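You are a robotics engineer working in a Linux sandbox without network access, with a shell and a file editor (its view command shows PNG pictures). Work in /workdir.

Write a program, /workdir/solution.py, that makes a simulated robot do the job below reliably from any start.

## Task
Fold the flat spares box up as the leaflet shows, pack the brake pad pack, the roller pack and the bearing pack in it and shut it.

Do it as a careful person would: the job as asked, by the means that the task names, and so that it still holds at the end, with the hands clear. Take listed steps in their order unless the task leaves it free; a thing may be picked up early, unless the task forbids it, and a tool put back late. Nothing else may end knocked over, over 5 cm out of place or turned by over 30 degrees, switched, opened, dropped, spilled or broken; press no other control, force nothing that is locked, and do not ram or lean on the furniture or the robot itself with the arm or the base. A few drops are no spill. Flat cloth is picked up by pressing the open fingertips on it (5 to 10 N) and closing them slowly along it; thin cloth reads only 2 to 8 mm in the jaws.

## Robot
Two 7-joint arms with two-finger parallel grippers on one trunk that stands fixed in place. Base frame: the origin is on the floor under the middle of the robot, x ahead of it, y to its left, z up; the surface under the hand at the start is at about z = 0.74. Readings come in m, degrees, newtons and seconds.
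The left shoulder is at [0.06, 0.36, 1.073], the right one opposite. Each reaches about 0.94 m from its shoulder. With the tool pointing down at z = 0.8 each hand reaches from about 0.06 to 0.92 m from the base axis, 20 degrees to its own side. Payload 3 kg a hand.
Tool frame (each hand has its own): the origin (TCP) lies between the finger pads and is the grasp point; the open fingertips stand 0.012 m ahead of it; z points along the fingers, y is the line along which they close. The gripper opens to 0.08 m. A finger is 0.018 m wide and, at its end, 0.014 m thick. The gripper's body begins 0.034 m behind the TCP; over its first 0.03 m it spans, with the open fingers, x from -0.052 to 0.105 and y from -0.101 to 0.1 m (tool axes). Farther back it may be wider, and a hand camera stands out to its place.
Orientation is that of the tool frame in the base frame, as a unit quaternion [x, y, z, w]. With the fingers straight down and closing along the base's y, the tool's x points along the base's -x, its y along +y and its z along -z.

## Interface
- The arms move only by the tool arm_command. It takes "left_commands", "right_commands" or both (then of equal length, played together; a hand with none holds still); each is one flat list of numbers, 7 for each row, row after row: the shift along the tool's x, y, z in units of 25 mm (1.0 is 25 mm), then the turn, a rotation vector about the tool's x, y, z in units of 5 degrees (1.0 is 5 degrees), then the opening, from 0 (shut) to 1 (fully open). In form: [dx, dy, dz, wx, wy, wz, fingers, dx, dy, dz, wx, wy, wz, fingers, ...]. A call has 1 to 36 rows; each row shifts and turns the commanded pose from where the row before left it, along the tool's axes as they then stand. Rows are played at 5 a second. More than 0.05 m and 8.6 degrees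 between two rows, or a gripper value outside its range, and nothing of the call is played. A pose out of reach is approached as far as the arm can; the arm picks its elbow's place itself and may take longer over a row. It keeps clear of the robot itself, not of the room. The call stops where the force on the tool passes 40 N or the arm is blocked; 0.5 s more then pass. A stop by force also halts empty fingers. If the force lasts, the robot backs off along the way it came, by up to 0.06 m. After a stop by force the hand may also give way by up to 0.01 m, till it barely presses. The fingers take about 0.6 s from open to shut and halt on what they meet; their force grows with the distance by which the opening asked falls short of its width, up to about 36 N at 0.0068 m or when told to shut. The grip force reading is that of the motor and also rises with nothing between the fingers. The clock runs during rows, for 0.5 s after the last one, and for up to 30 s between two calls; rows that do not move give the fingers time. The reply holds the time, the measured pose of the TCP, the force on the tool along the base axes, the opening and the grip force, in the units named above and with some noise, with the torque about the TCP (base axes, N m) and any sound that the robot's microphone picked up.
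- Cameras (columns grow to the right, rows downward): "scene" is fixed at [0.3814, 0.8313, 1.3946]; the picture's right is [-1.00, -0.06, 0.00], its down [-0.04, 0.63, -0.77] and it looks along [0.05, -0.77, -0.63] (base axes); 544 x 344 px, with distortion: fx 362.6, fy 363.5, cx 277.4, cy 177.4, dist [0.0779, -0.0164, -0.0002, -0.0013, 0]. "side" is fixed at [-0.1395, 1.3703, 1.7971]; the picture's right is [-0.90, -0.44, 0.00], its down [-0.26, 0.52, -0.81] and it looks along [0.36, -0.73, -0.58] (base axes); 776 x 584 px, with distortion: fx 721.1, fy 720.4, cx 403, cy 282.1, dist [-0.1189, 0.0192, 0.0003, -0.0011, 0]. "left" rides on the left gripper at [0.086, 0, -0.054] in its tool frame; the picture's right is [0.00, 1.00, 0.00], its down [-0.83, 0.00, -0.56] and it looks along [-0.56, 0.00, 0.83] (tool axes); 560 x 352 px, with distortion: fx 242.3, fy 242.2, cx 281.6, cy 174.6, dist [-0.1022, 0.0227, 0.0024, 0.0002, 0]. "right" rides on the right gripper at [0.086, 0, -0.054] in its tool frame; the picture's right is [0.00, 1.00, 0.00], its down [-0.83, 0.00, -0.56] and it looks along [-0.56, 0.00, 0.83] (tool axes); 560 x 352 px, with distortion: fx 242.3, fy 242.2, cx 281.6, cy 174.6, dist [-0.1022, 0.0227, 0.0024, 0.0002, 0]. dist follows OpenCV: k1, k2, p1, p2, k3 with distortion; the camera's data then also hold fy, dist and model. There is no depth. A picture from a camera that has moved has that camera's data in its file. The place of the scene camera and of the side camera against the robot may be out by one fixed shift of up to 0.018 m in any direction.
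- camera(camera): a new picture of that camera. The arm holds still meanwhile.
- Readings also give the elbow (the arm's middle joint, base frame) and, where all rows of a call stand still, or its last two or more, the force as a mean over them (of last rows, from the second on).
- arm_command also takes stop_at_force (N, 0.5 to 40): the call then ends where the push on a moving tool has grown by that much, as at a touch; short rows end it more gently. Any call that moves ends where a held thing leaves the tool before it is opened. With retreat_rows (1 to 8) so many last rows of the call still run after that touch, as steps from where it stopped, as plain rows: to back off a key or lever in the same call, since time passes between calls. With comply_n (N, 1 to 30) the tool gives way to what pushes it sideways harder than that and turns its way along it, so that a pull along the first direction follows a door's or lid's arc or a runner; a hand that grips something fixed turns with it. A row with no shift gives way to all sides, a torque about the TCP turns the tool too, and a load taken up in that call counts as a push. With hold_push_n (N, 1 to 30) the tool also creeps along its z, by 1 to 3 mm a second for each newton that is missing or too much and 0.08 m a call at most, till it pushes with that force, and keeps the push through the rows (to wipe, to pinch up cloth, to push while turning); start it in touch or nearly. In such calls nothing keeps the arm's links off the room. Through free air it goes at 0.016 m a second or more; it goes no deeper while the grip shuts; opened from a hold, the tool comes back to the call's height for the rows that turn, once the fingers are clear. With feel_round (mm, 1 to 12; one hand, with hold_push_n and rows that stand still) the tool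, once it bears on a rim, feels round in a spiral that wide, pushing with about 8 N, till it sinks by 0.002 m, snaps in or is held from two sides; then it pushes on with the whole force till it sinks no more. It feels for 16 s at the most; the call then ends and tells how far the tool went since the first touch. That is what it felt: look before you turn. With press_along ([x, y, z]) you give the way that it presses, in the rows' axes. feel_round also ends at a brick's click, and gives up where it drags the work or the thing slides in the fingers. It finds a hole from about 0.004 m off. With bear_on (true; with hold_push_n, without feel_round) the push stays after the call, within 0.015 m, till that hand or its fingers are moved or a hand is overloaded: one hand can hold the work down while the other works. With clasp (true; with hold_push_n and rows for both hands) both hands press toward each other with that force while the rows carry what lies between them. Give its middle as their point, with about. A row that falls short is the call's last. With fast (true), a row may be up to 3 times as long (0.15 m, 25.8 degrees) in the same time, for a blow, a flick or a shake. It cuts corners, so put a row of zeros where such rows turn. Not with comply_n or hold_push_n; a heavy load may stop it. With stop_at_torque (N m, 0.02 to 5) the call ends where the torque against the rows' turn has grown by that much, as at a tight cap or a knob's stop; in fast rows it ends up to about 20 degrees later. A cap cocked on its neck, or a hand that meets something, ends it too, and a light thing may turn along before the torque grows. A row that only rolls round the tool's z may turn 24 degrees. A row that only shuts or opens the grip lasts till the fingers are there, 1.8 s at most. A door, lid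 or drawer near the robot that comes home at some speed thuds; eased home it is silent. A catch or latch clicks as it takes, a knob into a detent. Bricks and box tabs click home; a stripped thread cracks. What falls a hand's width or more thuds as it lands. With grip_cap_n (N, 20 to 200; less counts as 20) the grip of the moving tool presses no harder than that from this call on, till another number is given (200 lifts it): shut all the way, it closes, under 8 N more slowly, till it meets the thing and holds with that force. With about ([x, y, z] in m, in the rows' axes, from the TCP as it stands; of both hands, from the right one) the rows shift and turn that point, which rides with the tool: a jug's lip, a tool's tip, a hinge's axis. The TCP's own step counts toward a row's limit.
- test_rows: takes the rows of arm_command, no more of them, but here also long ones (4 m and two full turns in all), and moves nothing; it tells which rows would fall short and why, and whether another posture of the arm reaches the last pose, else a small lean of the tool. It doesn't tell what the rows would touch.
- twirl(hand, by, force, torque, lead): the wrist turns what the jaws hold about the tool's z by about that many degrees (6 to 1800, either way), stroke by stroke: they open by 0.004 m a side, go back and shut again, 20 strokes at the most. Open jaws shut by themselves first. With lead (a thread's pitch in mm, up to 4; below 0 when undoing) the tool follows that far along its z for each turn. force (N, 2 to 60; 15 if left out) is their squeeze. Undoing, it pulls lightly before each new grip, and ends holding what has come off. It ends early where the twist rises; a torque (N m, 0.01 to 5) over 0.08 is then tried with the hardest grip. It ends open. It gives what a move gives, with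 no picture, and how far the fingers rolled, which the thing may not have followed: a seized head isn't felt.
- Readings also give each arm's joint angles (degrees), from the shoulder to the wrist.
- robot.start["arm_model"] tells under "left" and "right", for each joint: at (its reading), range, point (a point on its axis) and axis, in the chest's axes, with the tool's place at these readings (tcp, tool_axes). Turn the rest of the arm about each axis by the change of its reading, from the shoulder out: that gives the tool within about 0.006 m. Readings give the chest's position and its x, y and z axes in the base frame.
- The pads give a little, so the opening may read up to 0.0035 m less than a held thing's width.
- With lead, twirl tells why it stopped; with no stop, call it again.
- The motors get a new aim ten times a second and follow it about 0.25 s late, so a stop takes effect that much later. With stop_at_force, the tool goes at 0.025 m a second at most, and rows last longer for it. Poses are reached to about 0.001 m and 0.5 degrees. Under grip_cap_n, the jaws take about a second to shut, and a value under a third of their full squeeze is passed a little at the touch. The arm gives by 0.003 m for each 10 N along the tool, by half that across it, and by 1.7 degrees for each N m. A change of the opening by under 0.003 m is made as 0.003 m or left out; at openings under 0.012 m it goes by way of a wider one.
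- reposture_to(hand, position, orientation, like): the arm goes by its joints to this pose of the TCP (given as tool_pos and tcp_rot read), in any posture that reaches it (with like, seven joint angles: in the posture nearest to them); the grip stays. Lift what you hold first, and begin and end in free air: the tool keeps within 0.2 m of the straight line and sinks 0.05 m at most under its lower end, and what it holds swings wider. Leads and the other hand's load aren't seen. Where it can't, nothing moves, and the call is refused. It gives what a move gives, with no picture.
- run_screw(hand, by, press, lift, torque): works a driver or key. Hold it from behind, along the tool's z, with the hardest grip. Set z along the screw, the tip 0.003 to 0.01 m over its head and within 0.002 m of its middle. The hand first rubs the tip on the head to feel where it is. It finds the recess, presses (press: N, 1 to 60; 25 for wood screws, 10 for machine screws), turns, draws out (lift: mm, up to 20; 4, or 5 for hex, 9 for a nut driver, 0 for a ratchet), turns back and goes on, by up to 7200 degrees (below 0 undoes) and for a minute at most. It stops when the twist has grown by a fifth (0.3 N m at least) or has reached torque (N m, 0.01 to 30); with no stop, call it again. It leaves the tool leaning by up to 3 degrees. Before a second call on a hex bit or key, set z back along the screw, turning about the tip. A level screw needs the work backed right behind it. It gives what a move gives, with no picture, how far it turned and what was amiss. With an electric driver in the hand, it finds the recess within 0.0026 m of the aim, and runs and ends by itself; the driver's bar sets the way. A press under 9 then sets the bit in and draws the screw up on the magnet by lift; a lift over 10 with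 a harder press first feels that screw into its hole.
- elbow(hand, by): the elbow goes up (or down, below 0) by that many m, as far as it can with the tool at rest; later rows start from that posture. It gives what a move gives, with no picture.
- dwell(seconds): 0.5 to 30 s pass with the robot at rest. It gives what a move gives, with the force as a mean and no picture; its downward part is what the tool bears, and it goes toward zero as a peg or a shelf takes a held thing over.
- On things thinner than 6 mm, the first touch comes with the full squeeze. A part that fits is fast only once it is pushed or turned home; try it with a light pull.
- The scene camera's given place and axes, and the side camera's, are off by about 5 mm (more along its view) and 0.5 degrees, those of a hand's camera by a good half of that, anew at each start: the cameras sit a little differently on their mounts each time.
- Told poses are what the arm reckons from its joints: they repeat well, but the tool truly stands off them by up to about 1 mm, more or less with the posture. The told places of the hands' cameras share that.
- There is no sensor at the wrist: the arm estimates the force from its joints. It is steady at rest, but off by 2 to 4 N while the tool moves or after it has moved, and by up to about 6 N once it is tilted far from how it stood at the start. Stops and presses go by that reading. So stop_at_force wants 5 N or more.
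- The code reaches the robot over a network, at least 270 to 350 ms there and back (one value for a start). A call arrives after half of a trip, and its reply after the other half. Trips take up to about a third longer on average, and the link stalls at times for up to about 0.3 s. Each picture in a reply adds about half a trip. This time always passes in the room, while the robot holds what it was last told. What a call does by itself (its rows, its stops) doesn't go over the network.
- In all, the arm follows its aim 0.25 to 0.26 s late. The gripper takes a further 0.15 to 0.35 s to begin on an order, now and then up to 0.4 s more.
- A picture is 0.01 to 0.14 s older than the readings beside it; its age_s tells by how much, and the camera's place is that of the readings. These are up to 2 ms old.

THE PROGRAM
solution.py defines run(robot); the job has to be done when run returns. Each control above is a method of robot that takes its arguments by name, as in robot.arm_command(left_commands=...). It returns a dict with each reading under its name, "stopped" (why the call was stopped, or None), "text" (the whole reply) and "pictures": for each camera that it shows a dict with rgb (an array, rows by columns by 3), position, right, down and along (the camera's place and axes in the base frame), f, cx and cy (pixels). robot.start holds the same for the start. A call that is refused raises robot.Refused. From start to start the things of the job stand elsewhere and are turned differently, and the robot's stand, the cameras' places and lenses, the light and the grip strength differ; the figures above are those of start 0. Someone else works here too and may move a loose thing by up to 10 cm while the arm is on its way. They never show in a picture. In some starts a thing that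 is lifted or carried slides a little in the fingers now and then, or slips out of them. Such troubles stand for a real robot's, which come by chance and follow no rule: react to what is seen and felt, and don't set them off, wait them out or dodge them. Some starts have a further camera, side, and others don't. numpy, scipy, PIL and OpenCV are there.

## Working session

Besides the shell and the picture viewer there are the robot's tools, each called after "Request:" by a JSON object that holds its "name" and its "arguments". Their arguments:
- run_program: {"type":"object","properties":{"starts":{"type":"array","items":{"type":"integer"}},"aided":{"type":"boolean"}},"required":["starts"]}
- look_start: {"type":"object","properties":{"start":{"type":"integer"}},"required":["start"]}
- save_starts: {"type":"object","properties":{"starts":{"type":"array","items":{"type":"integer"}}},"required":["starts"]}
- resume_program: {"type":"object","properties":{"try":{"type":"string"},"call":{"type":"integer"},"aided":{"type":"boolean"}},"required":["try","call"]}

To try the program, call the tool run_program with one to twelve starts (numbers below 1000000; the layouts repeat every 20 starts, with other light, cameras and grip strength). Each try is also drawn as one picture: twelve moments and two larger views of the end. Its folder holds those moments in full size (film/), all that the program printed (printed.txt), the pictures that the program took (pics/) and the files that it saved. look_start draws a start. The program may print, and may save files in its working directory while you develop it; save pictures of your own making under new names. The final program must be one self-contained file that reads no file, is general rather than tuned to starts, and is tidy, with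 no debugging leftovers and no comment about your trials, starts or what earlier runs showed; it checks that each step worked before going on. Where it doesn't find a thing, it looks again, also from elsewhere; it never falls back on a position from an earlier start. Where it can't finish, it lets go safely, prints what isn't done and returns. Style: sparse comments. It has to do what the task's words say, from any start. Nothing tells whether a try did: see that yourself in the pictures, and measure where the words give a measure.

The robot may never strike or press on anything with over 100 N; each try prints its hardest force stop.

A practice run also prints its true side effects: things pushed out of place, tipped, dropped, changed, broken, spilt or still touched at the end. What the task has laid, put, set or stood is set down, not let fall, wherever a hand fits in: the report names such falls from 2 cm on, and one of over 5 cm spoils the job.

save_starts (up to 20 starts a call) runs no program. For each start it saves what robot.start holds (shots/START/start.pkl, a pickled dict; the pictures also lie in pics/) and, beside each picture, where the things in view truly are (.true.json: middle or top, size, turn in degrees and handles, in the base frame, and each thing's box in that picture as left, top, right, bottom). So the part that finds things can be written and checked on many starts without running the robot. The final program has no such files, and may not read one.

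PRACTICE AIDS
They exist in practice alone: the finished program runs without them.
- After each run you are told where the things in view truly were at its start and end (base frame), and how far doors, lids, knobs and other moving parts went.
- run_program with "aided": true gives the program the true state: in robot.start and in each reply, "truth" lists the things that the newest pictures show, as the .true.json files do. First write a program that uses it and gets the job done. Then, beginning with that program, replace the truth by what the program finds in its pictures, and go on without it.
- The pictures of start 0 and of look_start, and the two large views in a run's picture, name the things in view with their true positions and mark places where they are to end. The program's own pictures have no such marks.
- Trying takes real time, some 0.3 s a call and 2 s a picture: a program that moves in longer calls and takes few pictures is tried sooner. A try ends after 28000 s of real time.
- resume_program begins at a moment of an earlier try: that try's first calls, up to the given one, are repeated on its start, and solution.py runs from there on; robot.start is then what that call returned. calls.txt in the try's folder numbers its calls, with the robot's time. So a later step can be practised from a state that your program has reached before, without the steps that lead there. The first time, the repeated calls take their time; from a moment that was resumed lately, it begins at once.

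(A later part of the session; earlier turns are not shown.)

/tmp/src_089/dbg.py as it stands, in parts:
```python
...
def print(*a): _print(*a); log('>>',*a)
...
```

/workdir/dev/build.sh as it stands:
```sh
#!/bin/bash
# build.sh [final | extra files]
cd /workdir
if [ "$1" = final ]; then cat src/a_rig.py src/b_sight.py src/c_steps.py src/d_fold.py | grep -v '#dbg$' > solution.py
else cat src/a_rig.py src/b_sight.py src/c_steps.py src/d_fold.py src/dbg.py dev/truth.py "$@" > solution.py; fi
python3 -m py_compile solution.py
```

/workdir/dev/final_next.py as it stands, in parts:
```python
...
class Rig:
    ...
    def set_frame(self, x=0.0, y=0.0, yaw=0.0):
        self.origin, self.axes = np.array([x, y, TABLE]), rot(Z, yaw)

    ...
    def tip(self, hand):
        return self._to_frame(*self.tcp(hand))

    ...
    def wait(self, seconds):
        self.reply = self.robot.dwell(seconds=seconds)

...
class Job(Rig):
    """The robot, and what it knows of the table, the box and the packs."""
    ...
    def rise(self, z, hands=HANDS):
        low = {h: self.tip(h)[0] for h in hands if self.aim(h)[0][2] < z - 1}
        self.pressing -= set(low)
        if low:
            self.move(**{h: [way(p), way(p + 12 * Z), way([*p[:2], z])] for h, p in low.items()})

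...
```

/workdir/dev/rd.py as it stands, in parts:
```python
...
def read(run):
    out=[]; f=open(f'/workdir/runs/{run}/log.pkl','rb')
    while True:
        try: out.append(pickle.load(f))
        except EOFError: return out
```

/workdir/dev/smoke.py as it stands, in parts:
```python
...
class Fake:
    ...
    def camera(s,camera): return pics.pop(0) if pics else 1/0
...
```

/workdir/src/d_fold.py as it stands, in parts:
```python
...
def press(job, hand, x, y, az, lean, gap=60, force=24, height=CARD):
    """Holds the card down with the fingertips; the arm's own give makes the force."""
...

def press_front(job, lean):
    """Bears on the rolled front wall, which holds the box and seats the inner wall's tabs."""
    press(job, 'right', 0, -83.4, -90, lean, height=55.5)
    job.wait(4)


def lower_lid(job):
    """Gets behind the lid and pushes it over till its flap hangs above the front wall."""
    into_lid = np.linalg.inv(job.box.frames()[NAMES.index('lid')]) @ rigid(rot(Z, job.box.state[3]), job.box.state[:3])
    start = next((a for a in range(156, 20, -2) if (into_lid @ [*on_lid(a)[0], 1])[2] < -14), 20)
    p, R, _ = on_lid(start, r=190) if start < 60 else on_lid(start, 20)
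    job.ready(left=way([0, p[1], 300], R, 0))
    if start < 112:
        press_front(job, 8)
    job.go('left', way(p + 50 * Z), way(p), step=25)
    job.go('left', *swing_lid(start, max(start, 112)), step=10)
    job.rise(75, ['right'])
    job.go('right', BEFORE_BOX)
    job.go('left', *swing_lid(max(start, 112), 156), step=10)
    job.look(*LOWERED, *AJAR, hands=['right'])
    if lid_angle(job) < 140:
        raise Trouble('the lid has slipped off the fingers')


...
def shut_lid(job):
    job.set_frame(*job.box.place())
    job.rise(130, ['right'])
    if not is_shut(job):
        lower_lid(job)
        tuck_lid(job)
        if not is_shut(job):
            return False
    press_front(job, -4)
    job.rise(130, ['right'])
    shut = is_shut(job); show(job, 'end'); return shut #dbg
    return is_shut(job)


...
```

View /tmp/a.png

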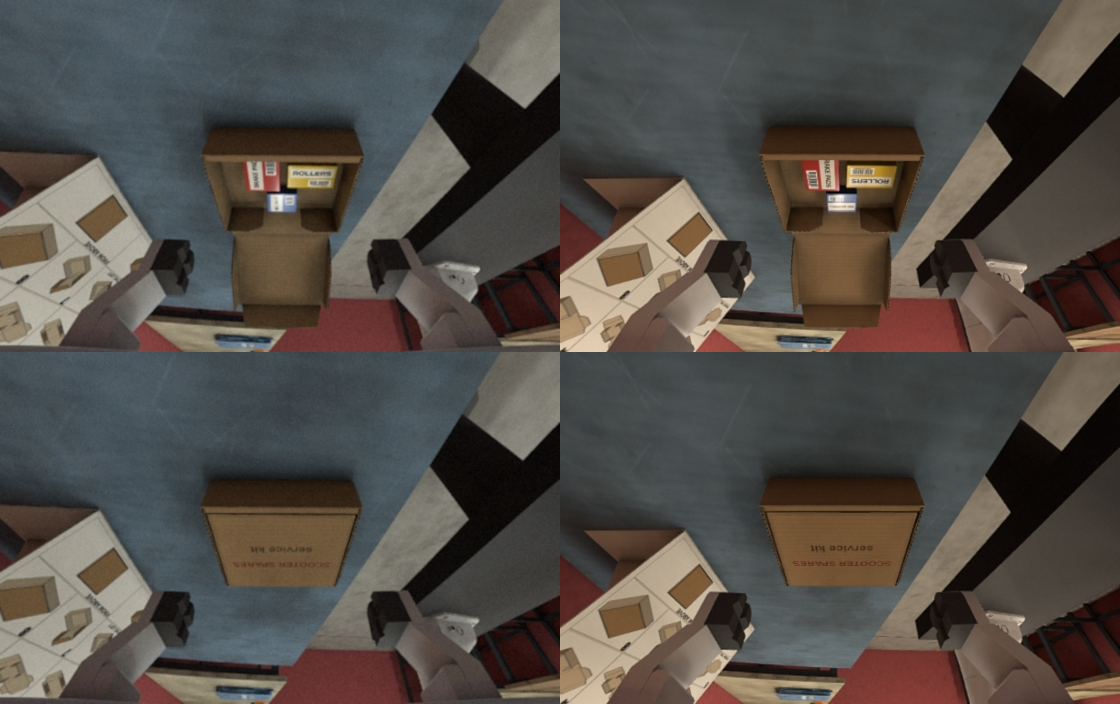

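```bash
cd /workdir && cat > /tmp/body.py <<'EOF'


def run(robot):
    job = Job(robot)
    job.set_frame(531, 8, 8)

    def state(tag):
        T = {t['name'].replace('flat spares box ', ''): t for t in robot.camera(camera='right')['truth']}
        a = [T[n]['now'] if n in T else -1 for n in ('front wall', 'wall top', 'inner wall', 'lid')]
        print(tag, a, 'tip', job.tip('right')[0].round(1), job.force('right').round(0), job.heard, T.get('flat spares box', {}).get('centre'))
    state('start')
    for y, lean, force in ((-83.4, -4, 24), (-83.4, -4, 30), (-86, -4, 24), (-83.4, 0, 24), (-89, -8, 24), (-89, -8, 30)):
        press(job, 'right', 0, y, -90, lean, height=55.5, force=force)
        state('  down')
        job.wait(4)
        job.rise(130, ['right'])
        job.wait(2)
        state('%s %s %s' % (y, lean, force))
EOF
dev/build.sh /tmp/body.py
```

```text
(no output)
```

Request:
{"name": "resume_program", "arguments": {"try": "099_start131", "call": 418, "aided": true}}

```text
start 131: the program ran to its end; ended at 1061 s after 58 calls; force stops 0; side effects: none; picture: runs/100_start131/film.png
truly, at the start (base frame, m): flat spares box middle [0.538, 0.15, 0.741], turned -28.0 degrees; flat spares box inside top [0.539, 0.152, 0.743], turned -28.0 degrees; roller pack middle [0.652, -0.15, 0.75], turned -123.0 degrees; bearing pack middle [0.564, -0.179, 0.749], turned -94.0 degrees; flat spares box back wall middle [0.591, 0.25, 0.741], turned to -0.0 degrees (shut 90.0, open 0.0); flat spares box lid middle [0.641, 0.346, 0.741], turned to 0.0 degrees (shut 90.0, open 0.0); flat spares box left back ear middle [0.486, 0.305, 0.741], turned to 0.0 degrees (shut 90.0, open 0.0); flat spares box right back ear middle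 [0.695, 0.195, 0.741], turned to 0.0 degrees (shut 90.0, open 0.0); flat spares box left lid wing middle [0.547, 0.399, 0.741], turned to 0.0 degrees (shut 90.0, open 0.0); flat spares box left side middle [0.433, 0.205, 0.741], turned to 0.0 degrees (shut 90.0, open 0.0); flat spares box right lid wing middle [0.738, 0.299, 0.741], turned to 0.0 degrees (shut 90.0, open 0.0); flat spares box right side middle [0.643, 0.095, 0.741], turned to 0.0 degrees (shut 90.0, open 0.0); flat spares box lid flap middle [0.689, 0.438, 0.741], turned to 0.0 degrees (shut 90.0, open 0.0); flat spares box front wall middle [0.485, 0.05, 0.741], turned to -0.0 degrees (shut 90.0, open 0.0); leaflet middle [0.89, 0.227, 0.873], turned -86.0 degrees; flat spares box left front ear middle [0.381, 0.105, 0.741], turned to -0.0 degrees (shut 90.0, open 0.0)
truly, at the end (base frame, m): flat spares box middle [0.532, 0.009, 0.741], turned 9.0 degrees; flat spares box inside top [0.532, 0.011, 0.743], turned 9.0 degrees; roller pack middle [0.494, -0.014, 0.753], turned -172.0 degrees; bearing pack middle [0.526, 0.055, 0.752], turned -82.0 degrees; flat spares box wall top middle [0.545, -0.073, 0.794], turned to 92.3 degrees (shut 90.0, open 0.0); flat spares box lid flap middle [0.544, -0.065, 0.771], turned to 85.8 degrees (shut 90.0, open 0.0); flat spares box front wall middle [0.545, -0.076, 0.768], turned to 89.5 degrees (shut 90.0, open 0.0); flat spares box inner wall middle [0.544, -0.07, 0.768], turned to 88.0 degrees (shut 90.0, open 0.0); flat spares box lid middle [0.531, 0.016, 0.794], turned to 92.8 degrees (shut 90.0, open 0.0); flat spares box left front ear middle [0.483, -0.082, 0.768], turned to 89.6 degrees (shut 90.0, open 0.0); flat spares box right front ear middle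 [0.606, -0.064, 0.768], turned to 89.6 degrees (shut 90.0, open 0.0); flat spares box left lid wing middle [0.446, 0.0, 0.773], turned to 90.1 degrees (shut 90.0, open 0.0); flat spares box right lid wing middle [0.618, 0.026, 0.773], turned to 89.0 degrees (shut 90.0, open 0.0); flat spares box left side middle [0.442, -0.004, 0.768], turned to 89.6 degrees (shut 90.0, open 0.0); flat spares box right side middle [0.623, 0.023, 0.768], turned to 89.6 degrees (shut 90.0, open 0.0); flat spares box back wall middle [0.519, 0.096, 0.768], turned to 87.6 degrees (shut 90.0, open 0.0)
truly, parts that move: flat spares box back wall turns from 90 (shut) to 0 (open) degrees: -0 at the start, -2 to 90.5 on the way, 87.6 at the end; flat spares box lid turns from 90 (shut) to 0 (open) degrees: 0 at the start, -1.1 to 93 on the way, 92.8 at the end; flat spares box left back ear turns from 90 (shut) to 0 (open) degrees: 0 at the start, -70.1 to 156.9 on the way, 89.7 at the end; flat spares box right back ear turns from 90 (shut) to 0 (open) degrees: 0 at the start, -61.9 to 157.1 on the way, 89.7 at the end; flat spares box left lid wing turns from 90 (shut) to 0 (open) degrees: 0 at the start, 0 to 152.5 on the way, 90.1 at the end; flat spares box left side turns from 90 (shut) to 0 (open) degrees: 0 at the start, 0 to 158.3 on the way, 89.6 at the end; flat spares box right lid wing turns from 90 (shut) to 0 (open) degrees: 0 at the start, 0 to 150.4 on the way, 89 at the end; flat spares box right side turns from 90 (shut) to 0 (open) degrees: 0 at the start, 0 to 156 on the way, 89.6 at the end
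start [89.6, 79.7, 99.4, 92.8] tip [  -0.  -171.3  209.6] [ 3. -2.  1.]  [0.531, 0.008, 0.741]
  down [90.5, 83.8, 96.6, 92.9] tip [  0.1 -82.1  56.6] [-2. -1. 22.]  [0.531, 0.008, 0.741]
-83.4 -4 24 [89.6, 84.1, 96.3, 92.8] tip [  0.3 -81.9 130.1] [2. 0. 0.]  [0.531, 0.008, 0.741]
  down [90.5, 90.9, 89.5, 93.0] tip [  0.3 -82.   56.1] [-4. -2. 29.]  [0.531, 0.008, 0.741]
-83.4 -4 30 [89.5, 91.0, 89.4, 92.9] tip [  0.5 -82.1 130.4] [ 3. -1. -0.]  [0.531, 0.008, 0.741]
  down [90.5, 91.1, 89.4, 92.9] tip [  0.2 -84.2  56.1] [-4. -4. 25.]  [0.531, 0.008, 0.741]
-86 -4 24 [89.5, 90.8, 89.4, 92.9] tip [  1.1 -84.1 130.4] [ 2.  0. -0.]  [0.532, 0.009, 0.741]
  down [90.5, 90.8, 89.4, 92.9] tip [  0.1 -82.5  55.8] [-6. -6. 23.]  [0.532, 0.009, 0.741]
-83.4 0 24 [89.5, 90.6, 89.4, 92.8] tip [  0.3 -81.9 130.2] [ 2. -1. -1.]  [0.532, 0.009, 0.741]
  down [90.5, 91.1, 89.4, 92.9] tip [  0.7 -87.9  57. ] [-3. -6. 22.]  [0.532, 0.009, 0.741]
-89 -8 24 [89.5, 90.7, 89.4, 92.8] tip [  0.7 -87.7 130.2] [ 2. -1. -1.]  [0.532, 0.009, 0.741]
  down [90.5, 91.8, 88.7, 92.9] tip [  0.4 -87.4  56.7] [-5. -4. 29.]  [0.532, 0.009, 0.741]
-89 -8 30 [89.5, 92.3, 88.0, 92.8] tip [  0.4 -87.2 130.8] [ 1.  0. -0.]  [0.532, 0.009, 0.741]
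```

```bash
cd /workdir && python3 - <<'EOF'
p='src/d_fold.py'; s=open(p).read()
s=s.replace("def press_front(job, lean):","def press_front(job, lean, force):")
s=s.replace("press(job, 'right', 0, -83.4, -90, lean, height=55.5)","press(job, 'right', 0, -83.4, -90, lean, force=force, height=55.5)")
s=s.replace("press_front(job, 8)","press_front(job, 8, 24)").replace("press_front(job, -4)","press_front(job, -4, 30)")
open(p,'w').write(s)
EOF
dev/build.sh final && diff dev/final_099.py solution.py; cp solution.py dev/final_101.py
```

```text
1435c1435
< def press_front(job, lean):
---
> def press_front(job, lean, force):
1437c1437
<     press(job, 'right', 0, -83.4, -90, lean, height=55.5)
---
>     press(job, 'right', 0, -83.4, -90, lean, force=force, height=55.5)
1448c1448
<         press_front(job, 8)
---
>         press_front(job, 8, 24)
1482c1482
<     press_front(job, -4)
---
>     press_front(job, -4, 30)
```

Request:
{"name": "run_program", "arguments": {"starts": [140,141,142,143,145,146,147,150,151,153]}}

```text
start 140: the program ran to its end; ended at 1001 s after 457 calls; force stops 0; side effects: none; picture: runs/101_start140/film.png
truly, at the start (base frame, m): flat spares box middle [0.424, 0.101, 0.741], turned 28.0 degrees; brake pad pack middle [0.5, -0.187, 0.75], turned 162.0 degrees; flat spares box inside top [0.424, 0.102, 0.743], turned 28.0 degrees; roller pack middle [0.398, -0.166, 0.75], turned -122.0 degrees; bearing pack middle [0.308, -0.127, 0.749], turned -135.0 degrees; leaflet middle [0.738, 0.221, 0.873], turned -100.0 degrees; flat spares box right side middle [0.528, 0.157, 0.741], turned to 0.0 degrees (shut 90.0, open 0.0); flat spares box right back ear middle [0.475, 0.256, 0.741], turned to 0.0 degrees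 (shut 90.0, open 0.0); flat spares box right front ear middle [0.582, 0.057, 0.741], turned to -0.0 degrees (shut 90.0, open 0.0); flat spares box back wall middle [0.371, 0.2, 0.741], turned to -0.0 degrees (shut 90.0, open 0.0); flat spares box right lid wing middle [0.413, 0.349, 0.741], turned to 0.0 degrees (shut 90.0, open 0.0); flat spares box front wall middle [0.478, 0.001, 0.741], turned to -0.0 degrees (shut 90.0, open 0.0); flat spares box wall top middle [0.492, -0.025, 0.741], turned to -0.0 degrees (shut 90.0, open 0.0); flat spares box inner wall middle [0.506, -0.051, 0.741], turned to -0.0 degrees (shut 90.0, open 0.0); flat spares box lid middle [0.32, 0.295, 0.741], turned to 0.0 degrees (shut 90.0, open 0.0); flat spares box left front ear middle [0.374, -0.054, 0.741], turned to -0.0 degrees (shut 90.0, open 0.0)
truly, at the end (base frame, m): flat spares box middle [0.48, 0.012, 0.741], turned 8.0 degrees; brake pad pack middle [0.511, -0.008, 0.753], turned -82.0 degrees; flat spares box inside top [0.48, 0.014, 0.743], turned 8.0 degrees; roller pack middle [0.441, -0.009, 0.753], turned -172.0 degrees; bearing pack middle [0.474, 0.061, 0.752], turned -82.0 degrees; flat spares box wall top middle [0.491, -0.071, 0.794], turned to 91.2 degrees (shut 90.0, open 0.0); flat spares box front wall middle [0.492, -0.074, 0.768], turned to 89.5 degrees (shut 90.0, open 0.0); flat spares box inner wall middle [0.491, -0.067, 0.768], turned to 89.2 degrees (shut 90.0, open 0.0); flat spares box lid flap middle [0.49, -0.063, 0.77], turned to 85.5 degrees (shut 90.0, open 0.0); flat spares box right front ear middle [0.553, -0.062, 0.768], turned to 89.6 degrees (shut 90.0, open 0.0); flat spares box left front ear middle [0.43, -0.079, 0.768], turned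 to 89.6 degrees (shut 90.0, open 0.0); flat spares box lid middle [0.479, 0.019, 0.793], turned to 93.1 degrees (shut 90.0, open 0.0); flat spares box right lid wing middle [0.566, 0.028, 0.773], turned to 89.4 degrees (shut 90.0, open 0.0); flat spares box left lid wing middle [0.394, 0.004, 0.773], turned to 90.9 degrees (shut 90.0, open 0.0); flat spares box right side middle [0.571, 0.025, 0.768], turned to 89.4 degrees (shut 90.0, open 0.0); flat spares box left side middle [0.389, -0.001, 0.768], turned to 89.4 degrees (shut 90.0, open 0.0)
truly, parts that move: flat spares box right side turns from 90 (shut) to 0 (open) degrees: 0 at the start, 0 to 156.5 on the way, 89.4 at the end; flat spares box right back ear turns from 90 (shut) to 0 (open) degrees: 0 at the start, -61.7 to 158.5 on the way, 89.6 at the end; flat spares box right front ear turns from 90 (shut) to 0 (open) degrees: -0 at the start, -64.2 to 137.8 on the way, 89.6 at the end; flat spares box back wall turns from 90 (shut) to 0 (open) degrees: -0 at the start, -1.5 to 90.5 on the way, 87.7 at the end; flat spares box right lid wing turns from 90 (shut) to 0 (open) degrees: 0 at the start, 0 to 151.3 on the way, 89.4 at the end; flat spares box front wall turns from 90 (shut) to 0 (open) degrees: -0 at the start, -0.1 to 91.2 on the way, 89.5 at the end; flat spares box wall top turns from 90 (shut) to 0 (open) degrees: -0 at the start, -0.2 to 91.3 on the way, 91.2 at the end; flat spares box inner wall turns from 90 (shut) to 0 (open) degrees: -0 at the start, -0.8 to 121 on the way, 89.2 at the end
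The box is folded, packed and shut.

start 141: the program ran to its end; ended at 1031 s after 479 calls; force stops 1, the hardest at 40 N; side effects: none; picture: runs/101_start141/film.png
truly, at the start (base frame, m): flat spares box middle [0.468, 0.262, 0.741], turned -5.0 degrees; brake pad pack middle [0.381, -0.174, 0.75], turned 15.0 degrees; flat spares box inside top [0.468, 0.263, 0.743], turned -5.0 degrees; roller pack middle [0.529, -0.141, 0.75], turned -27.0 degrees; bearing pack middle [0.407, -0.078, 0.749], turned 32.0 degrees; flat spares box right side middle [0.586, 0.251, 0.741], turned to 0.0 degrees (shut 90.0, open 0.0); flat spares box front wall middle [0.458, 0.149, 0.741], turned to -0.0 degrees (shut 90.0, open 0.0); flat spares box back wall middle [0.478, 0.374, 0.741], turned to -0.0 degrees (shut 90.0, open 0.0); flat spares box right front ear middle [0.575, 0.139, 0.741], turned to -0.0 degrees (shut 90.0, open 0.0); leaflet middle [0.751, 0.251, 0.873], turned -102.0 degrees; flat spares box wall top middle [0.455, 0.119, 0.741], turned to -0.0 degrees (shut 90.0, open 0.0); flat spares box left side middle [0.35, 0.272, 0.741], turned to 0.0 degrees (shut 90.0, open 0.0); flat spares box right back ear middle [0.596, 0.363, 0.741], turned to 0.0 degrees (shut 90.0, open 0.0); flat spares box inner wall middle [0.452, 0.09, 0.741], turned to -0.0 degrees (shut 90.0, open 0.0); flat spares box left front ear middle [0.34, 0.16, 0.741], turned to -0.0 degrees (shut 90.0, open 0.0); flat spares box left back ear middle [0.361, 0.384, 0.741], turned to 0.0 degrees (shut 90.0, open 0.0)
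truly, at the end (base frame, m): flat spares box middle [0.48, 0.009, 0.741], turned 9.0 degrees; brake pad pack middle [0.509, -0.013, 0.753], turned 97.0 degrees; flat spares box inside top [0.48, 0.01, 0.743], turned 9.0 degrees; roller pack middle [0.44, -0.015, 0.753], turned -171.0 degrees; bearing pack middle [0.471, 0.057, 0.752], turned 99.0 degrees; flat spares box wall top middle [0.492, -0.074, 0.794], turned to 92.1 degrees (shut 90.0, open 0.0); flat spares box front wall middle [0.493, -0.077, 0.768], turned to 89.5 degrees (shut 90.0, open 0.0); flat spares box inner wall middle [0.492, -0.071, 0.768], turned to 88.4 degrees (shut 90.0, open 0.0); flat spares box lid flap middle [0.491, -0.066, 0.769], turned to 85.0 degrees (shut 90.0, open 0.0); flat spares box left front ear middle [0.431, -0.083, 0.768], turned to 89.6 degrees (shut 90.0, open 0.0); flat spares box right front ear middle [0.554, -0.065, 0.768], turned to 89.6 degrees (shut 90.0, open 0.0); flat spares box lid middle [0.479, 0.016, 0.793], turned to 93.4 degrees (shut 90.0, open 0.0); flat spares box left lid wing middle [0.393, 0.0, 0.772], turned to 89.6 degrees (shut 90.0, open 0.0); flat spares box right lid wing middle [0.566, 0.026, 0.772], turned to 89.2 degrees (shut 90.0, open 0.0); flat spares box left side middle [0.389, -0.005, 0.768], turned to 89.6 degrees (shut 90.0, open 0.0); flat spares box right side middle [0.571, 0.022, 0.768], turned to 89.6 degrees (shut 90.0, open 0.0)
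truly, parts that move: flat spares box right side turns from 90 (shut) to 0 (open) degrees: 0 at the start, 0 to 156.6 on the way, 89.6 at the end; flat spares box front wall turns from 90 (shut) to 0 (open) degrees: -0 at the start, -0.1 to 91.3 on the way, 89.5 at the end; flat spares box back wall turns from 90 (shut) to 0 (open) degrees: -0 at the start, -0.5 to 90.5 on the way, 87.7 at the end; flat spares box right front ear turns from 90 (shut) to 0 (open) degrees: -0 at the start, -64.5 to 136.8 on the way, 89.6 at the end; flat spares box wall top turns from 90 (shut) to 0 (open) degrees: -0 at the start, -1 to 93.9 on the way, 92.1 at the end; flat spares box left side turns from 90 (shut) to 0 (open) degrees: 0 at the start, 0 to 156.3 on the way, 89.6 at the end; flat spares box right back ear turns from 90 (shut) to 0 (open) degrees: 0 at the start, -61.8 to 159.7 on the way, 89.5 at the end; flat spares box inner wall turns from 90 (shut) to 0 (open) degrees: -0 at the start, -0.7 to 121.1 on the way, 88.4 at the end
Not done yet: move the brake pad pack out of the way (the brake pad pack is not in the fingers).
Not done yet: slide the blank within reach of both hands (stopped in row 13 (left hand): the force on the tool passed its limit at 40 N (the readings are from after the stop); the commanded pose is now the measured one).
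Not done yet: slide the blank within reach of both hands.
The box is folded, packed and shut.

start 142: the program ran to its end; ended at 1142 s after 539 calls; force stops 0; side effects: none; picture: runs/101_start142/film.png
truly, at the start (base frame, m): flat spares box middle [0.449, 0.109, 0.741], turned -1.0 degrees; brake pad pack middle [0.438, -0.238, 0.75], turned -107.0 degrees; flat spares box inside top [0.449, 0.111, 0.743], turned -1.0 degrees; roller pack middle [0.619, -0.097, 0.75], turned -84.0 degrees; bearing pack middle [0.553, -0.288, 0.749], turned -136.0 degrees; flat spares box right side middle [0.568, 0.108, 0.741], turned to 0.0 degrees (shut 90.0, open 0.0); flat spares box right back ear middle [0.569, 0.221, 0.741], turned to 0.0 degrees (shut 90.0, open 0.0); flat spares box back wall middle [0.451, 0.223, 0.741], turned to -0.0 degrees (shut 90.0, open 0.0); flat spares box inner wall middle [0.448, -0.063, 0.741], turned to -0.0 degrees (shut 90.0, open 0.0); flat spares box right front ear middle [0.566, -0.004, 0.741], turned to -0.0 degrees (shut 90.0, open 0.0); flat spares box wall top middle [0.448, -0.034, 0.741], turned to -0.0 degrees (shut 90.0, open 0.0); flat spares box front wall middle [0.448, -0.004, 0.741], turned to -0.0 degrees (shut 90.0, open 0.0); flat spares box right lid wing middle [0.559, 0.333, 0.741], turned to 0.0 degrees (shut 90.0, open 0.0); flat spares box lid middle [0.452, 0.331, 0.741], turned to 0.0 degrees (shut 90.0, open 0.0); flat spares box left side middle [0.331, 0.11, 0.741], turned to 0.0 degrees (shut 90.0, open 0.0); flat spares box left back ear middle [0.333, 0.223, 0.741], turned to 0.0 degrees (shut 90.0, open 0.0)
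truly, at the end (base frame, m): flat spares box middle [0.484, 0.008, 0.741], turned 8.0 degrees; brake pad pack middle [0.515, -0.012, 0.753], turned -82.0 degrees; flat spares box inside top [0.483, 0.01, 0.743], turned 8.0 degrees; roller pack middle [0.446, -0.014, 0.753], turned -172.0 degrees; bearing pack middle [0.477, 0.055, 0.752], turned -81.0 degrees; flat spares box wall top middle [0.496, -0.074, 0.794], turned to 93.2 degrees (shut 90.0, open 0.0); flat spares box front wall middle [0.496, -0.078, 0.768], turned to 89.5 degrees (shut 90.0, open 0.0); flat spares box inner wall middle [0.495, -0.071, 0.768], turned to 87.2 degrees (shut 90.0, open 0.0); flat spares box lid flap middle [0.495, -0.067, 0.769], turned to 85.1 degrees (shut 90.0, open 0.0); flat spares box left front ear middle [0.434, -0.083, 0.768], turned to 89.6 degrees (shut 90.0, open 0.0); flat spares box right front ear middle [0.557, -0.065, 0.768], turned to 89.6 degrees (shut 90.0, open 0.0); flat spares box lid middle [0.483, 0.015, 0.793], turned to 93.5 degrees (shut 90.0, open 0.0); flat spares box left lid wing middle [0.397, 0.0, 0.772], turned to 89.4 degrees (shut 90.0, open 0.0); flat spares box right lid wing middle [0.569, 0.025, 0.772], turned to 89.3 degrees (shut 90.0, open 0.0); flat spares box left side middle [0.393, -0.005, 0.768], turned to 89.7 degrees (shut 90.0, open 0.0); flat spares box right side middle [0.574, 0.022, 0.768], turned to 89.7 degrees (shut 90.0, open 0.0)
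truly, parts that move: flat spares box right side turns from 90 (shut) to 0 (open) degrees: 0 at the start, 0 to 156.6 on the way, 89.7 at the end; flat spares box right back ear turns from 90 (shut) to 0 (open) degrees: 0 at the start, -62.5 to 157.4 on the way, 89.5 at the end; flat spares box back wall turns from 90 (shut) to 0 (open) degrees: -0 at the start, -0.4 to 90.5 on the way, 87.7 at the end; flat spares box inner wall turns from 90 (shut) to 0 (open) degrees: -0 at the start, -1.1 to 110.1 on the way, 87.2 at the end; flat spares box right front ear turns from 90 (shut) to 0 (open) degrees: -0 at the start, -64.6 to 137.8 on the way, 89.6 at the end; flat spares box wall top turns from 90 (shut) to 0 (open) degrees: -0 at the start, -0.2 to 94.8 on the way, 93.2 at the end; flat spares box front wall turns from 90 (shut) to 0 (open) degrees: -0 at the start, -0.8 to 91.1 on the way, 89.5 at the end; flat spares box right lid wing turns from 90 (shut) to 0 (open) degrees: 0 at the start, 0 to 151.1 on the way, 89.3 at the end
Not done yet: fold up the front wall.
Not done yet: fold up the front wall.
Not done yet: fold up the front wall.
Not done yet: pack the roller pack (the roller pack is not in the fingers).
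The box is folded, packed and shut.

start 143: the program ran to its end; ended at 884 s after 399 calls; force stops 1, the hardest at 40 N; side effects: spares box inner is still touched; picture: runs/101_start143/film.png
truly, at the start (base frame, m): flat spares box middle [0.412, 0.055, 0.741], turned 7.0 degrees; brake pad pack middle [0.333, -0.18, 0.75], turned 125.0 degrees; flat spares box inside top [0.411, 0.057, 0.743], turned 7.0 degrees; roller pack middle [0.462, -0.253, 0.75], turned 105.0 degrees; bearing pack middle [0.593, -0.128, 0.749], turned 89.0 degrees; leaflet middle [0.751, 0.285, 0.873], turned -78.0 degrees; flat spares box right back ear middle [0.514, 0.182, 0.741], turned to 0.0 degrees (shut 90.0, open 0.0); flat spares box right lid wing middle [0.489, 0.292, 0.741], turned to 0.0 degrees (shut 90.0, open 0.0); flat spares box right side middle [0.529, 0.071, 0.741], turned to 0.0 degrees (shut 90.0, open 0.0); flat spares box back wall middle [0.397, 0.168, 0.741], turned to -0.0 degrees (shut 90.0, open 0.0); flat spares box inner wall middle [0.434, -0.116, 0.741], turned to -0.0 degrees (shut 90.0, open 0.0); flat spares box lid middle [0.383, 0.275, 0.741], turned to 0.0 degrees (shut 90.0, open 0.0); flat spares box wall top middle [0.43, -0.087, 0.741], turned to -0.0 degrees (shut 90.0, open 0.0); flat spares box right front ear middle [0.543, -0.041, 0.741], turned to -0.0 degrees (shut 90.0, open 0.0); flat spares box lid flap middle [0.37, 0.377, 0.741], turned to 0.0 degrees (shut 90.0, open 0.0); flat spares box front wall middle [0.426, -0.057, 0.741], turned to -0.0 degrees (shut 90.0, open 0.0)
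truly, at the end (base frame, m): flat spares box middle [0.489, -0.061, 0.827], turned 86.0 degrees; brake pad pack middle [0.471, -0.368, 0.75], turned 90.0 degrees; flat spares box inside top [0.487, -0.061, 0.827], turned 86.0 degrees; roller pack middle [0.462, -0.253, 0.75], turned 105.0 degrees; bearing pack middle [0.645, -0.205, 0.749], turned 90.0 degrees; flat spares box inner wall middle [0.575, -0.069, 0.97], turned to 12.8 degrees (shut 90.0, open 0.0); flat spares box wall top middle [0.574, -0.069, 0.941], turned to 17.8 degrees (shut 90.0, open 0.0); flat spares box front wall middle [0.56, -0.068, 0.914], turned to 11.4 degrees (shut 90.0, open 0.0); flat spares box left front ear middle [0.522, -0.128, 0.91], turned to 81.8 degrees (shut 90.0, open 0.0); flat spares box right front ear middle [0.532, -0.002, 0.911], turned to 81.1 degrees (shut 90.0, open 0.0); flat spares box left side middle [0.462, -0.152, 0.844], turned to 88.7 degrees (shut 90.0, open 0.0); flat spares box right side middle [0.476, 0.032, 0.845], turned to 88.7 degrees (shut 90.0, open 0.0); flat spares box left back ear middle [0.409, -0.118, 0.784], turned to 91.4 degrees (shut 90.0, open 0.0); flat spares box right back ear middle [0.419, 0.007, 0.784], turned to 91.6 degrees (shut 90.0, open 0.0); flat spares box back wall middle [0.405, -0.054, 0.76], turned to 41.2 degrees (shut 90.0, open 0.0); leaflet middle [0.751, 0.285, 0.873], turned -78.0 degrees
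truly, parts that move: flat spares box right back ear turns from 90 (shut) to 0 (open) degrees: 0 at the start, -62.7 to 157.6 on the way, 91.6 at the end; flat spares box right lid wing turns from 90 (shut) to 0 (open) degrees: 0 at the start, 0 to 150.8 on the way, 89.5 at the end; flat spares box right side turns from 90 (shut) to 0 (open) degrees: 0 at the start, 0 to 156.2 on the way, 88.7 at the end; flat spares box back wall turns from 90 (shut) to 0 (open) degrees: -0 at the start, -1.2 to 86.7 on the way, 41.2 at the end; flat spares box inner wall turns from 90 (shut) to 0 (open) degrees: -0 at the start, -0.7 to 109.8 on the way, 12.8 at the end; flat spares box lid turns from 90 (shut) to 0 (open) degrees: 0 at the start, -2.4 to 4.2 on the way, -2.4 at the end; flat spares box wall top turns from 90 (shut) to 0 (open) degrees: -0 at the start, -1 to 97.7 on the way, 17.8 at the end; flat spares box right front ear turns from 90 (shut) to 0 (open) degrees: -0 at the start, -63.4 to 139.1 on the way, 81.1 at the end
Not done yet: lock the inner wall (stopped in row 10 (left hand): the force on the tool passed its limit at 40 N (the readings are from after the stop); the commanded pose is now the measured one).
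Not done yet: stand the tray on its base (the front wall is not in the fingers).
Not done yet: stand the tray on its base (the front wall is not in the fingers).
Not done yet: stand the tray on its base (the box is not seen where it should be).
Not done yet: stand the tray on its base (the box is not seen where it should be).
Not done yet: stand the tray on its base (the box is not seen where it should be).
Not done yet: stand the tray on its base (the box is not seen where it should be).
Not done yet: stand the tray on its base (the box is not seen where it should be).
Not done yet: stand the tray on its base (the box is not seen where it should be).
Not done yet: stand the tray on its base (the box is not seen where it should be).
Not done yet: stand the tray on its base (the box is not seen where it should be).
Stopped; not done: stand the tray on its base, and the steps after it.

start 145: the program ran to its end; ended at 966 s after 434 calls; force stops 0; side effects: none; picture: runs/101_start145/film.png
truly, at the start (base frame, m): flat spares box middle [0.439, 0.104, 0.741], turned -6.0 degrees; brake pad pack middle [0.663, -0.103, 0.75], turned 98.0 degrees; flat spares box inside top [0.439, 0.106, 0.743], turned -6.0 degrees; roller pack middle [0.383, -0.188, 0.75], turned -46.0 degrees; bearing pack middle [0.543, -0.196, 0.749], turned 156.0 degrees; leaflet middle [0.721, 0.184, 0.873], turned -87.0 degrees; flat spares box right back ear middle [0.568, 0.204, 0.741], turned to 0.0 degrees (shut 90.0, open 0.0); flat spares box back wall middle [0.451, 0.217, 0.741], turned to -0.0 degrees (shut 90.0, open 0.0); flat spares box right side middle [0.557, 0.092, 0.741], turned to 0.0 degrees (shut 90.0, open 0.0); flat spares box right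 lid wing middle [0.569, 0.317, 0.741], turned to 0.0 degrees (shut 90.0, open 0.0); flat spares box lid middle [0.461, 0.324, 0.741], turned to 0.0 degrees (shut 90.0, open 0.0); flat spares box left back ear middle [0.333, 0.228, 0.741], turned to 0.0 degrees (shut 90.0, open 0.0); flat spares box left side middle [0.322, 0.116, 0.741], turned to 0.0 degrees (shut 90.0, open 0.0); flat spares box right front ear middle [0.545, -0.02, 0.741], turned to -0.0 degrees (shut 90.0, open 0.0); flat spares box front wall middle [0.428, -0.009, 0.741], turned to -0.0 degrees (shut 90.0, open 0.0); flat spares box left lid wing middle [0.355, 0.338, 0.741], turned to 0.0 degrees (shut 90.0, open 0.0)
truly, at the end (base frame, m): flat spares box middle [0.481, 0.01, 0.741], turned 8.0 degrees; brake pad pack middle [0.511, -0.012, 0.753], turned 98.0 degrees; flat spares box inside top [0.481, 0.012, 0.743], turned 8.0 degrees; roller pack middle [0.441, -0.012, 0.753], turned -173.0 degrees; bearing pack middle [0.474, 0.057, 0.752], turned -172.0 degrees; flat spares box wall top middle [0.492, -0.072, 0.794], turned to 91.5 degrees (shut 90.0, open 0.0); flat spares box front wall middle [0.493, -0.076, 0.768], turned to 89.5 degrees (shut 90.0, open 0.0); flat spares box inner wall middle [0.492, -0.069, 0.768], turned to 88.6 degrees (shut 90.0, open 0.0); flat spares box lid flap middle [0.491, -0.065, 0.77], turned to 85.5 degrees (shut 90.0, open 0.0); flat spares box left front ear middle [0.431, -0.081, 0.768], turned to 89.6 degrees (shut 90.0, open 0.0); flat spares box right front ear middle [0.554, -0.064, 0.768], turned to 89.6 degrees (shut 90.0, open 0.0); flat spares box lid middle [0.48, 0.017, 0.793], turned to 93.2 degrees (shut 90.0, open 0.0); flat spares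 box left lid wing middle [0.394, 0.002, 0.773], turned to 90.6 degrees (shut 90.0, open 0.0); flat spares box right lid wing middle [0.567, 0.026, 0.773], turned to 89.2 degrees (shut 90.0, open 0.0); flat spares box left side middle [0.39, -0.002, 0.768], turned to 89.5 degrees (shut 90.0, open 0.0); flat spares box right side middle [0.572, 0.023, 0.768], turned to 89.5 degrees (shut 90.0, open 0.0)
truly, parts that move: flat spares box right back ear turns from 90 (shut) to 0 (open) degrees: 0 at the start, -61.7 to 157.8 on the way, 89.5 at the end; flat spares box back wall turns from 90 (shut) to 0 (open) degrees: -0 at the start, -0.4 to 90.5 on the way, 87.7 at the end; flat spares box right side turns from 90 (shut) to 0 (open) degrees: 0 at the start, 0 to 156.4 on the way, 89.5 at the end; flat spares box right lid wing turns from 90 (shut) to 0 (open) degrees: 0 at the start, 0 to 151 on the way, 89.2 at the end; flat spares box lid turns from 90 (shut) to 0 (open) degrees: 0 at the start, -1.1 to 93.3 on the way, 93.2 at the end; flat spares box left back ear turns from 90 (shut) to 0 (open) degrees: 0 at the start, -68.3 to 156.8 on the way, 89.5 at the end; flat spares box left side turns from 90 (shut) to 0 (open) degrees: 0 at the start, 0 to 157.8 on the way, 89.5 at the end; flat spares box right front ear turns from 90 (shut) to 0 (open) degrees: -0 at the start, -63.9 to 139.4 on the way, 89.6 at the end
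The box is folded, packed and shut.

start 146: the program ran to its end; ended at 958 s after 435 calls; force stops 0; side effects: none; picture: runs/101_start146/film.png
truly, at the start (base frame, m): flat spares box middle [0.466, 0.101, 0.741], turned -1.0 degrees; brake pad pack middle [0.499, -0.216, 0.75], turned 54.0 degrees; flat spares box inside top [0.466, 0.102, 0.743], turned -1.0 degrees; roller pack middle [0.345, -0.142, 0.75], turned -88.0 degrees; bearing pack middle [0.258, -0.203, 0.749], turned -64.0 degrees; flat spares box right side middle [0.584, 0.098, 0.741], turned to 0.0 degrees (shut 90.0, open 0.0); flat spares box back wall middle [0.468, 0.214, 0.741], turned to -0.0 degrees (shut 90.0, open 0.0); flat spares box right back ear middle [0.586, 0.211, 0.741], turned to 0.0 degrees (shut 90.0, open 0.0); flat spares box front wall middle [0.464, -0.012, 0.741], turned to -0.0 degrees (shut 90.0, open 0.0); flat spares box left side middle [0.348, 0.103, 0.741], turned to 0.0 degrees (shut 90.0, open 0.0); flat spares box right front ear middle [0.582, -0.014, 0.741], turned to -0.0 degrees (shut 90.0, open 0.0); flat spares box left back ear middle [0.35, 0.216, 0.741], turned to 0.0 degrees (shut 90.0, open 0.0); flat spares box wall top middle [0.463, -0.042, 0.741], turned to -0.0 degrees (shut 90.0, open 0.0); leaflet middle [0.79, 0.178, 0.873], turned -87.0 degrees; flat spares box lid middle [0.471, 0.322, 0.741], turned to 0.0 degrees (shut 90.0, open 0.0); flat spares box inner wall middle [0.462, -0.072, 0.741], turned to -0.0 degrees (shut 90.0, open 0.0)
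truly, at the end (base frame, m): flat spares box middle [0.48, 0.012, 0.741], turned 8.0 degrees; brake pad pack middle [0.51, -0.01, 0.753], turned 98.0 degrees; flat spares box inside top [0.48, 0.014, 0.743], turned 8.0 degrees; roller pack middle [0.44, -0.011, 0.753], turned -172.0 degrees; bearing pack middle [0.472, 0.06, 0.752], turned 8.0 degrees; flat spares box wall top middle [0.492, -0.071, 0.794], turned to 92.3 degrees (shut 90.0, open 0.0); flat spares box front wall middle [0.493, -0.074, 0.768], turned to 89.5 degrees (shut 90.0, open 0.0); flat spares box inner wall middle [0.492, -0.067, 0.768], turned to 88.1 degrees (shut 90.0, open 0.0); flat spares box lid flap middle [0.491, -0.063, 0.77], turned to 85.3 degrees (shut 90.0, open 0.0); flat spares box left front ear middle [0.43, -0.079, 0.768], turned to 89.6 degrees (shut 90.0, open 0.0); flat spares box right front ear middle [0.554, -0.062, 0.768], turned to 89.6 degrees (shut 90.0, open 0.0); flat spares box lid middle [0.479, 0.019, 0.793], turned to 93.3 degrees (shut 90.0, open 0.0); flat spares box left lid wing middle [0.393, 0.004, 0.772], turned to 89.8 degrees (shut 90.0, open 0.0); flat spares box left side middle [0.389, -0.001, 0.768], turned to 89.6 degrees (shut 90.0, open 0.0); flat spares box right side middle [0.571, 0.025, 0.768], turned to 89.6 degrees (shut 90.0, open 0.0); flat spares box back wall middle [0.468, 0.099, 0.768], turned to 87.7 degrees (shut 90.0, open 0.0)
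truly, parts that move: flat spares box right side turns from 90 (shut) to 0 (open) degrees: 0 at the start, 0 to 156.2 on the way, 89.6 at the end; flat spares box back wall turns from 90 (shut) to 0 (open) degrees: -0 at the start, -0.7 to 90.5 on the way, 87.7 at the end; flat spares box right back ear turns from 90 (shut) to 0 (open) degrees: 0 at the start, -62.1 to 158.9 on the way, 89.5 at the end; flat spares box front wall turns from 90 (shut) to 0 (open) degrees: -0 at the start, -0.1 to 91.1 on the way, 89.5 at the end; flat spares box left side turns from 90 (shut) to 0 (open) degrees: 0 at the start, 0 to 157.8 on the way, 89.6 at the end; flat spares box right front ear turns from 90 (shut) to 0 (open) degrees: -0 at the start, -63.2 to 138.2 on the way, 89.6 at the end; flat spares box left back ear turns from 90 (shut) to 0 (open) degrees: 0 at the start, -68.5 to 157.2 on the way, 89.5 at the end; flat spares box wall top turns from 90 (shut) to 0 (open) degrees: -0 at the start, -1 to 93.9 on the way, 92.3 at the end
The box is folded, packed and shut.

start 147: the program ran to its end; ended at 956 s after 426 calls; force stops 0; side effects: none; picture: runs/101_start147/film.png
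truly, at the start (base frame, m): flat spares box middle [0.466, 0.185, 0.741], turned -32.0 degrees; brake pad pack middle [0.453, -0.246, 0.75], turned 30.0 degrees; flat spares box inside top [0.467, 0.186, 0.743], turned -32.0 degrees; roller pack middle [0.372, -0.147, 0.75], turned -93.0 degrees; bearing pack middle [0.587, -0.13, 0.749], turned 125.0 degrees; flat spares box back wall middle [0.527, 0.281, 0.741], turned to -0.0 degrees (shut 90.0, open 0.0); flat spares box right side middle [0.566, 0.122, 0.741], turned to 0.0 degrees (shut 90.0, open 0.0); flat spares box right back ear middle [0.626, 0.217, 0.741], turned to 0.0 degrees (shut 90.0, open 0.0); flat spares box left side middle [0.366, 0.248, 0.741], turned to 0.0 degrees (shut 90.0, open 0.0); flat spares box left back ear middle [0.427, 0.343, 0.741], turned to 0.0 degrees (shut 90.0, open 0.0); flat spares box front wall middle [0.406, 0.089, 0.741], turned to -0.0 degrees (shut 90.0, open 0.0); flat spares box lid middle [0.584, 0.372, 0.741], turned to 0.0 degrees (shut 90.0, open 0.0); flat spares box right front ear middle [0.506, 0.027, 0.741], turned to -0.0 degrees (shut 90.0, open 0.0); flat spares box right lid wing middle [0.677, 0.318, 0.741], turned to 0.0 degrees (shut 90.0, open 0.0); flat spares box wall top middle [0.39, 0.064, 0.741], turned to -0.0 degrees (shut 90.0, open 0.0); flat spares box left front ear middle [0.307, 0.153, 0.741], turned to -0.0 degrees (shut 90.0, open 0.0)
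truly, at the end (base frame, m): flat spares box middle [0.481, 0.01, 0.741], turned 8.0 degrees; flat spares box inside top [0.481, 0.012, 0.743], turned 8.0 degrees; roller pack middle [0.443, -0.011, 0.753], turned -172.0 degrees; flat spares box wall top middle [0.492, -0.072, 0.794], turned to 92.2 degrees (shut 90.0, open 0.0); flat spares box front wall middle [0.493, -0.076, 0.768], turned to 89.5 degrees (shut 90.0, open 0.0); flat spares box inner wall middle [0.492, -0.069, 0.768], turned to 88.1 degrees (shut 90.0, open 0.0); flat spares box lid flap middle [0.491, -0.065, 0.77], turned to 85.3 degrees (shut 90.0, open 0.0); flat spares box left front ear middle [0.431, -0.081, 0.768], turned to 89.6 degrees (shut 90.0, open 0.0); flat spares box right front ear middle [0.554, -0.064, 0.768], turned to 89.6 degrees (shut 90.0, open 0.0); flat spares box lid middle [0.48, 0.017, 0.793], turned to 93.3 degrees (shut 90.0, open 0.0); flat spares box left lid wing middle [0.394, 0.003, 0.772], turned to 90.6 degrees (shut 90.0, open 0.0); flat spares box right lid wing middle [0.567, 0.026, 0.772], turned to 89.5 degrees (shut 90.0, open 0.0); flat spares box left side middle [0.39, -0.002, 0.768], turned to 89.6 degrees (shut 90.0, open 0.0); flat spares box right side middle [0.572, 0.023, 0.768], turned to 89.6 degrees (shut 90.0, open 0.0); flat spares box back wall middle [0.469, 0.097, 0.768], turned to 87.7 degrees (shut 90.0, open 0.0); flat spares box left back ear middle [0.408, 0.085, 0.768], turned to 89.5 degrees (shut 90.0, open 0.0)
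truly, parts that move: flat spares box back wall turns from 90 (shut) to 0 (open) degrees: -0 at the start, -0.5 to 90.5 on the way, 87.7 at the end; flat spares box right side turns from 90 (shut) to 0 (open) degrees: 0 at the start, 0 to 155.8 on the way, 89.6 at the end; flat spares box right back ear turns from 90 (shut) to 0 (open) degrees: 0 at the start, -61.2 to 158 on the way, 89.5 at the end; flat spares box left side turns from 90 (shut) to 0 (open) degrees: 0 at the start, 0 to 158.2 on the way, 89.6 at the end; flat spares box left back ear turns from 90 (shut) to 0 (open) degrees: 0 at the start, -69.6 to 156.7 on the way, 89.5 at the end; flat spares box front wall turns from 90 (shut) to 0 (open) degrees: -0 at the start, -0 to 91.1 on the way, 89.5 at the end; flat spares box lid turns from 90 (shut) to 0 (open) degrees: 0 at the start, -1.2 to 93.4 on the way, 93.3 at the end; flat spares box right front ear turns from 90 (shut) to 0 (open) degrees: -0 at the start, -61.8 to 139 on the way, 89.6 at the end
Not done yet: slide the blank within reach of both hands.
The box is folded, packed and shut.

start 150: the program ran to its end; ended at 906 s after 397 calls; force stops 0; side effects: none; picture: runs/101_start150/film.png
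truly, at the start (base frame, m): flat spares box middle [0.407, 0.083, 0.741], turned 10.0 degrees; brake pad pack middle [0.447, -0.259, 0.75], turned 27.0 degrees; flat spares box inside top [0.407, 0.085, 0.743], turned 10.0 degrees; roller pack middle [0.554, -0.22, 0.75], turned 171.0 degrees; bearing pack middle [0.447, -0.158, 0.749], turned 86.0 degrees; flat spares box right side middle [0.524, 0.103, 0.741], turned to 0.0 degrees (shut 90.0, open 0.0); flat spares box right back ear middle [0.505, 0.214, 0.741], turned to 0.0 degrees (shut 90.0, open 0.0); leaflet middle [0.823, 0.163, 0.873], turned -95.0 degrees; flat spares box right front ear middle [0.542, -0.008, 0.741], turned to -0.0 degrees (shut 90.0, open 0.0); flat spares box right lid wing middle [0.476, 0.323, 0.741], turned to 0.0 degrees (shut 90.0, open 0.0); flat spares box back wall middle [0.389, 0.195, 0.741], turned to -0.0 degrees (shut 90.0, open 0.0); flat spares box front wall middle [0.426, -0.028, 0.741], turned to -0.0 degrees (shut 90.0, open 0.0); flat spares box lid middle [0.371, 0.302, 0.741], turned to 0.0 degrees (shut 90.0, open 0.0); flat spares box wall top middle [0.431, -0.058, 0.741], turned to -0.0 degrees (shut 90.0, open 0.0); flat spares box inner wall middle [0.436, -0.087, 0.741], turned to -0.0 degrees (shut 90.0, open 0.0); flat spares box left side middle [0.291, 0.064, 0.741], turned to 0.0 degrees (shut 90.0, open 0.0)
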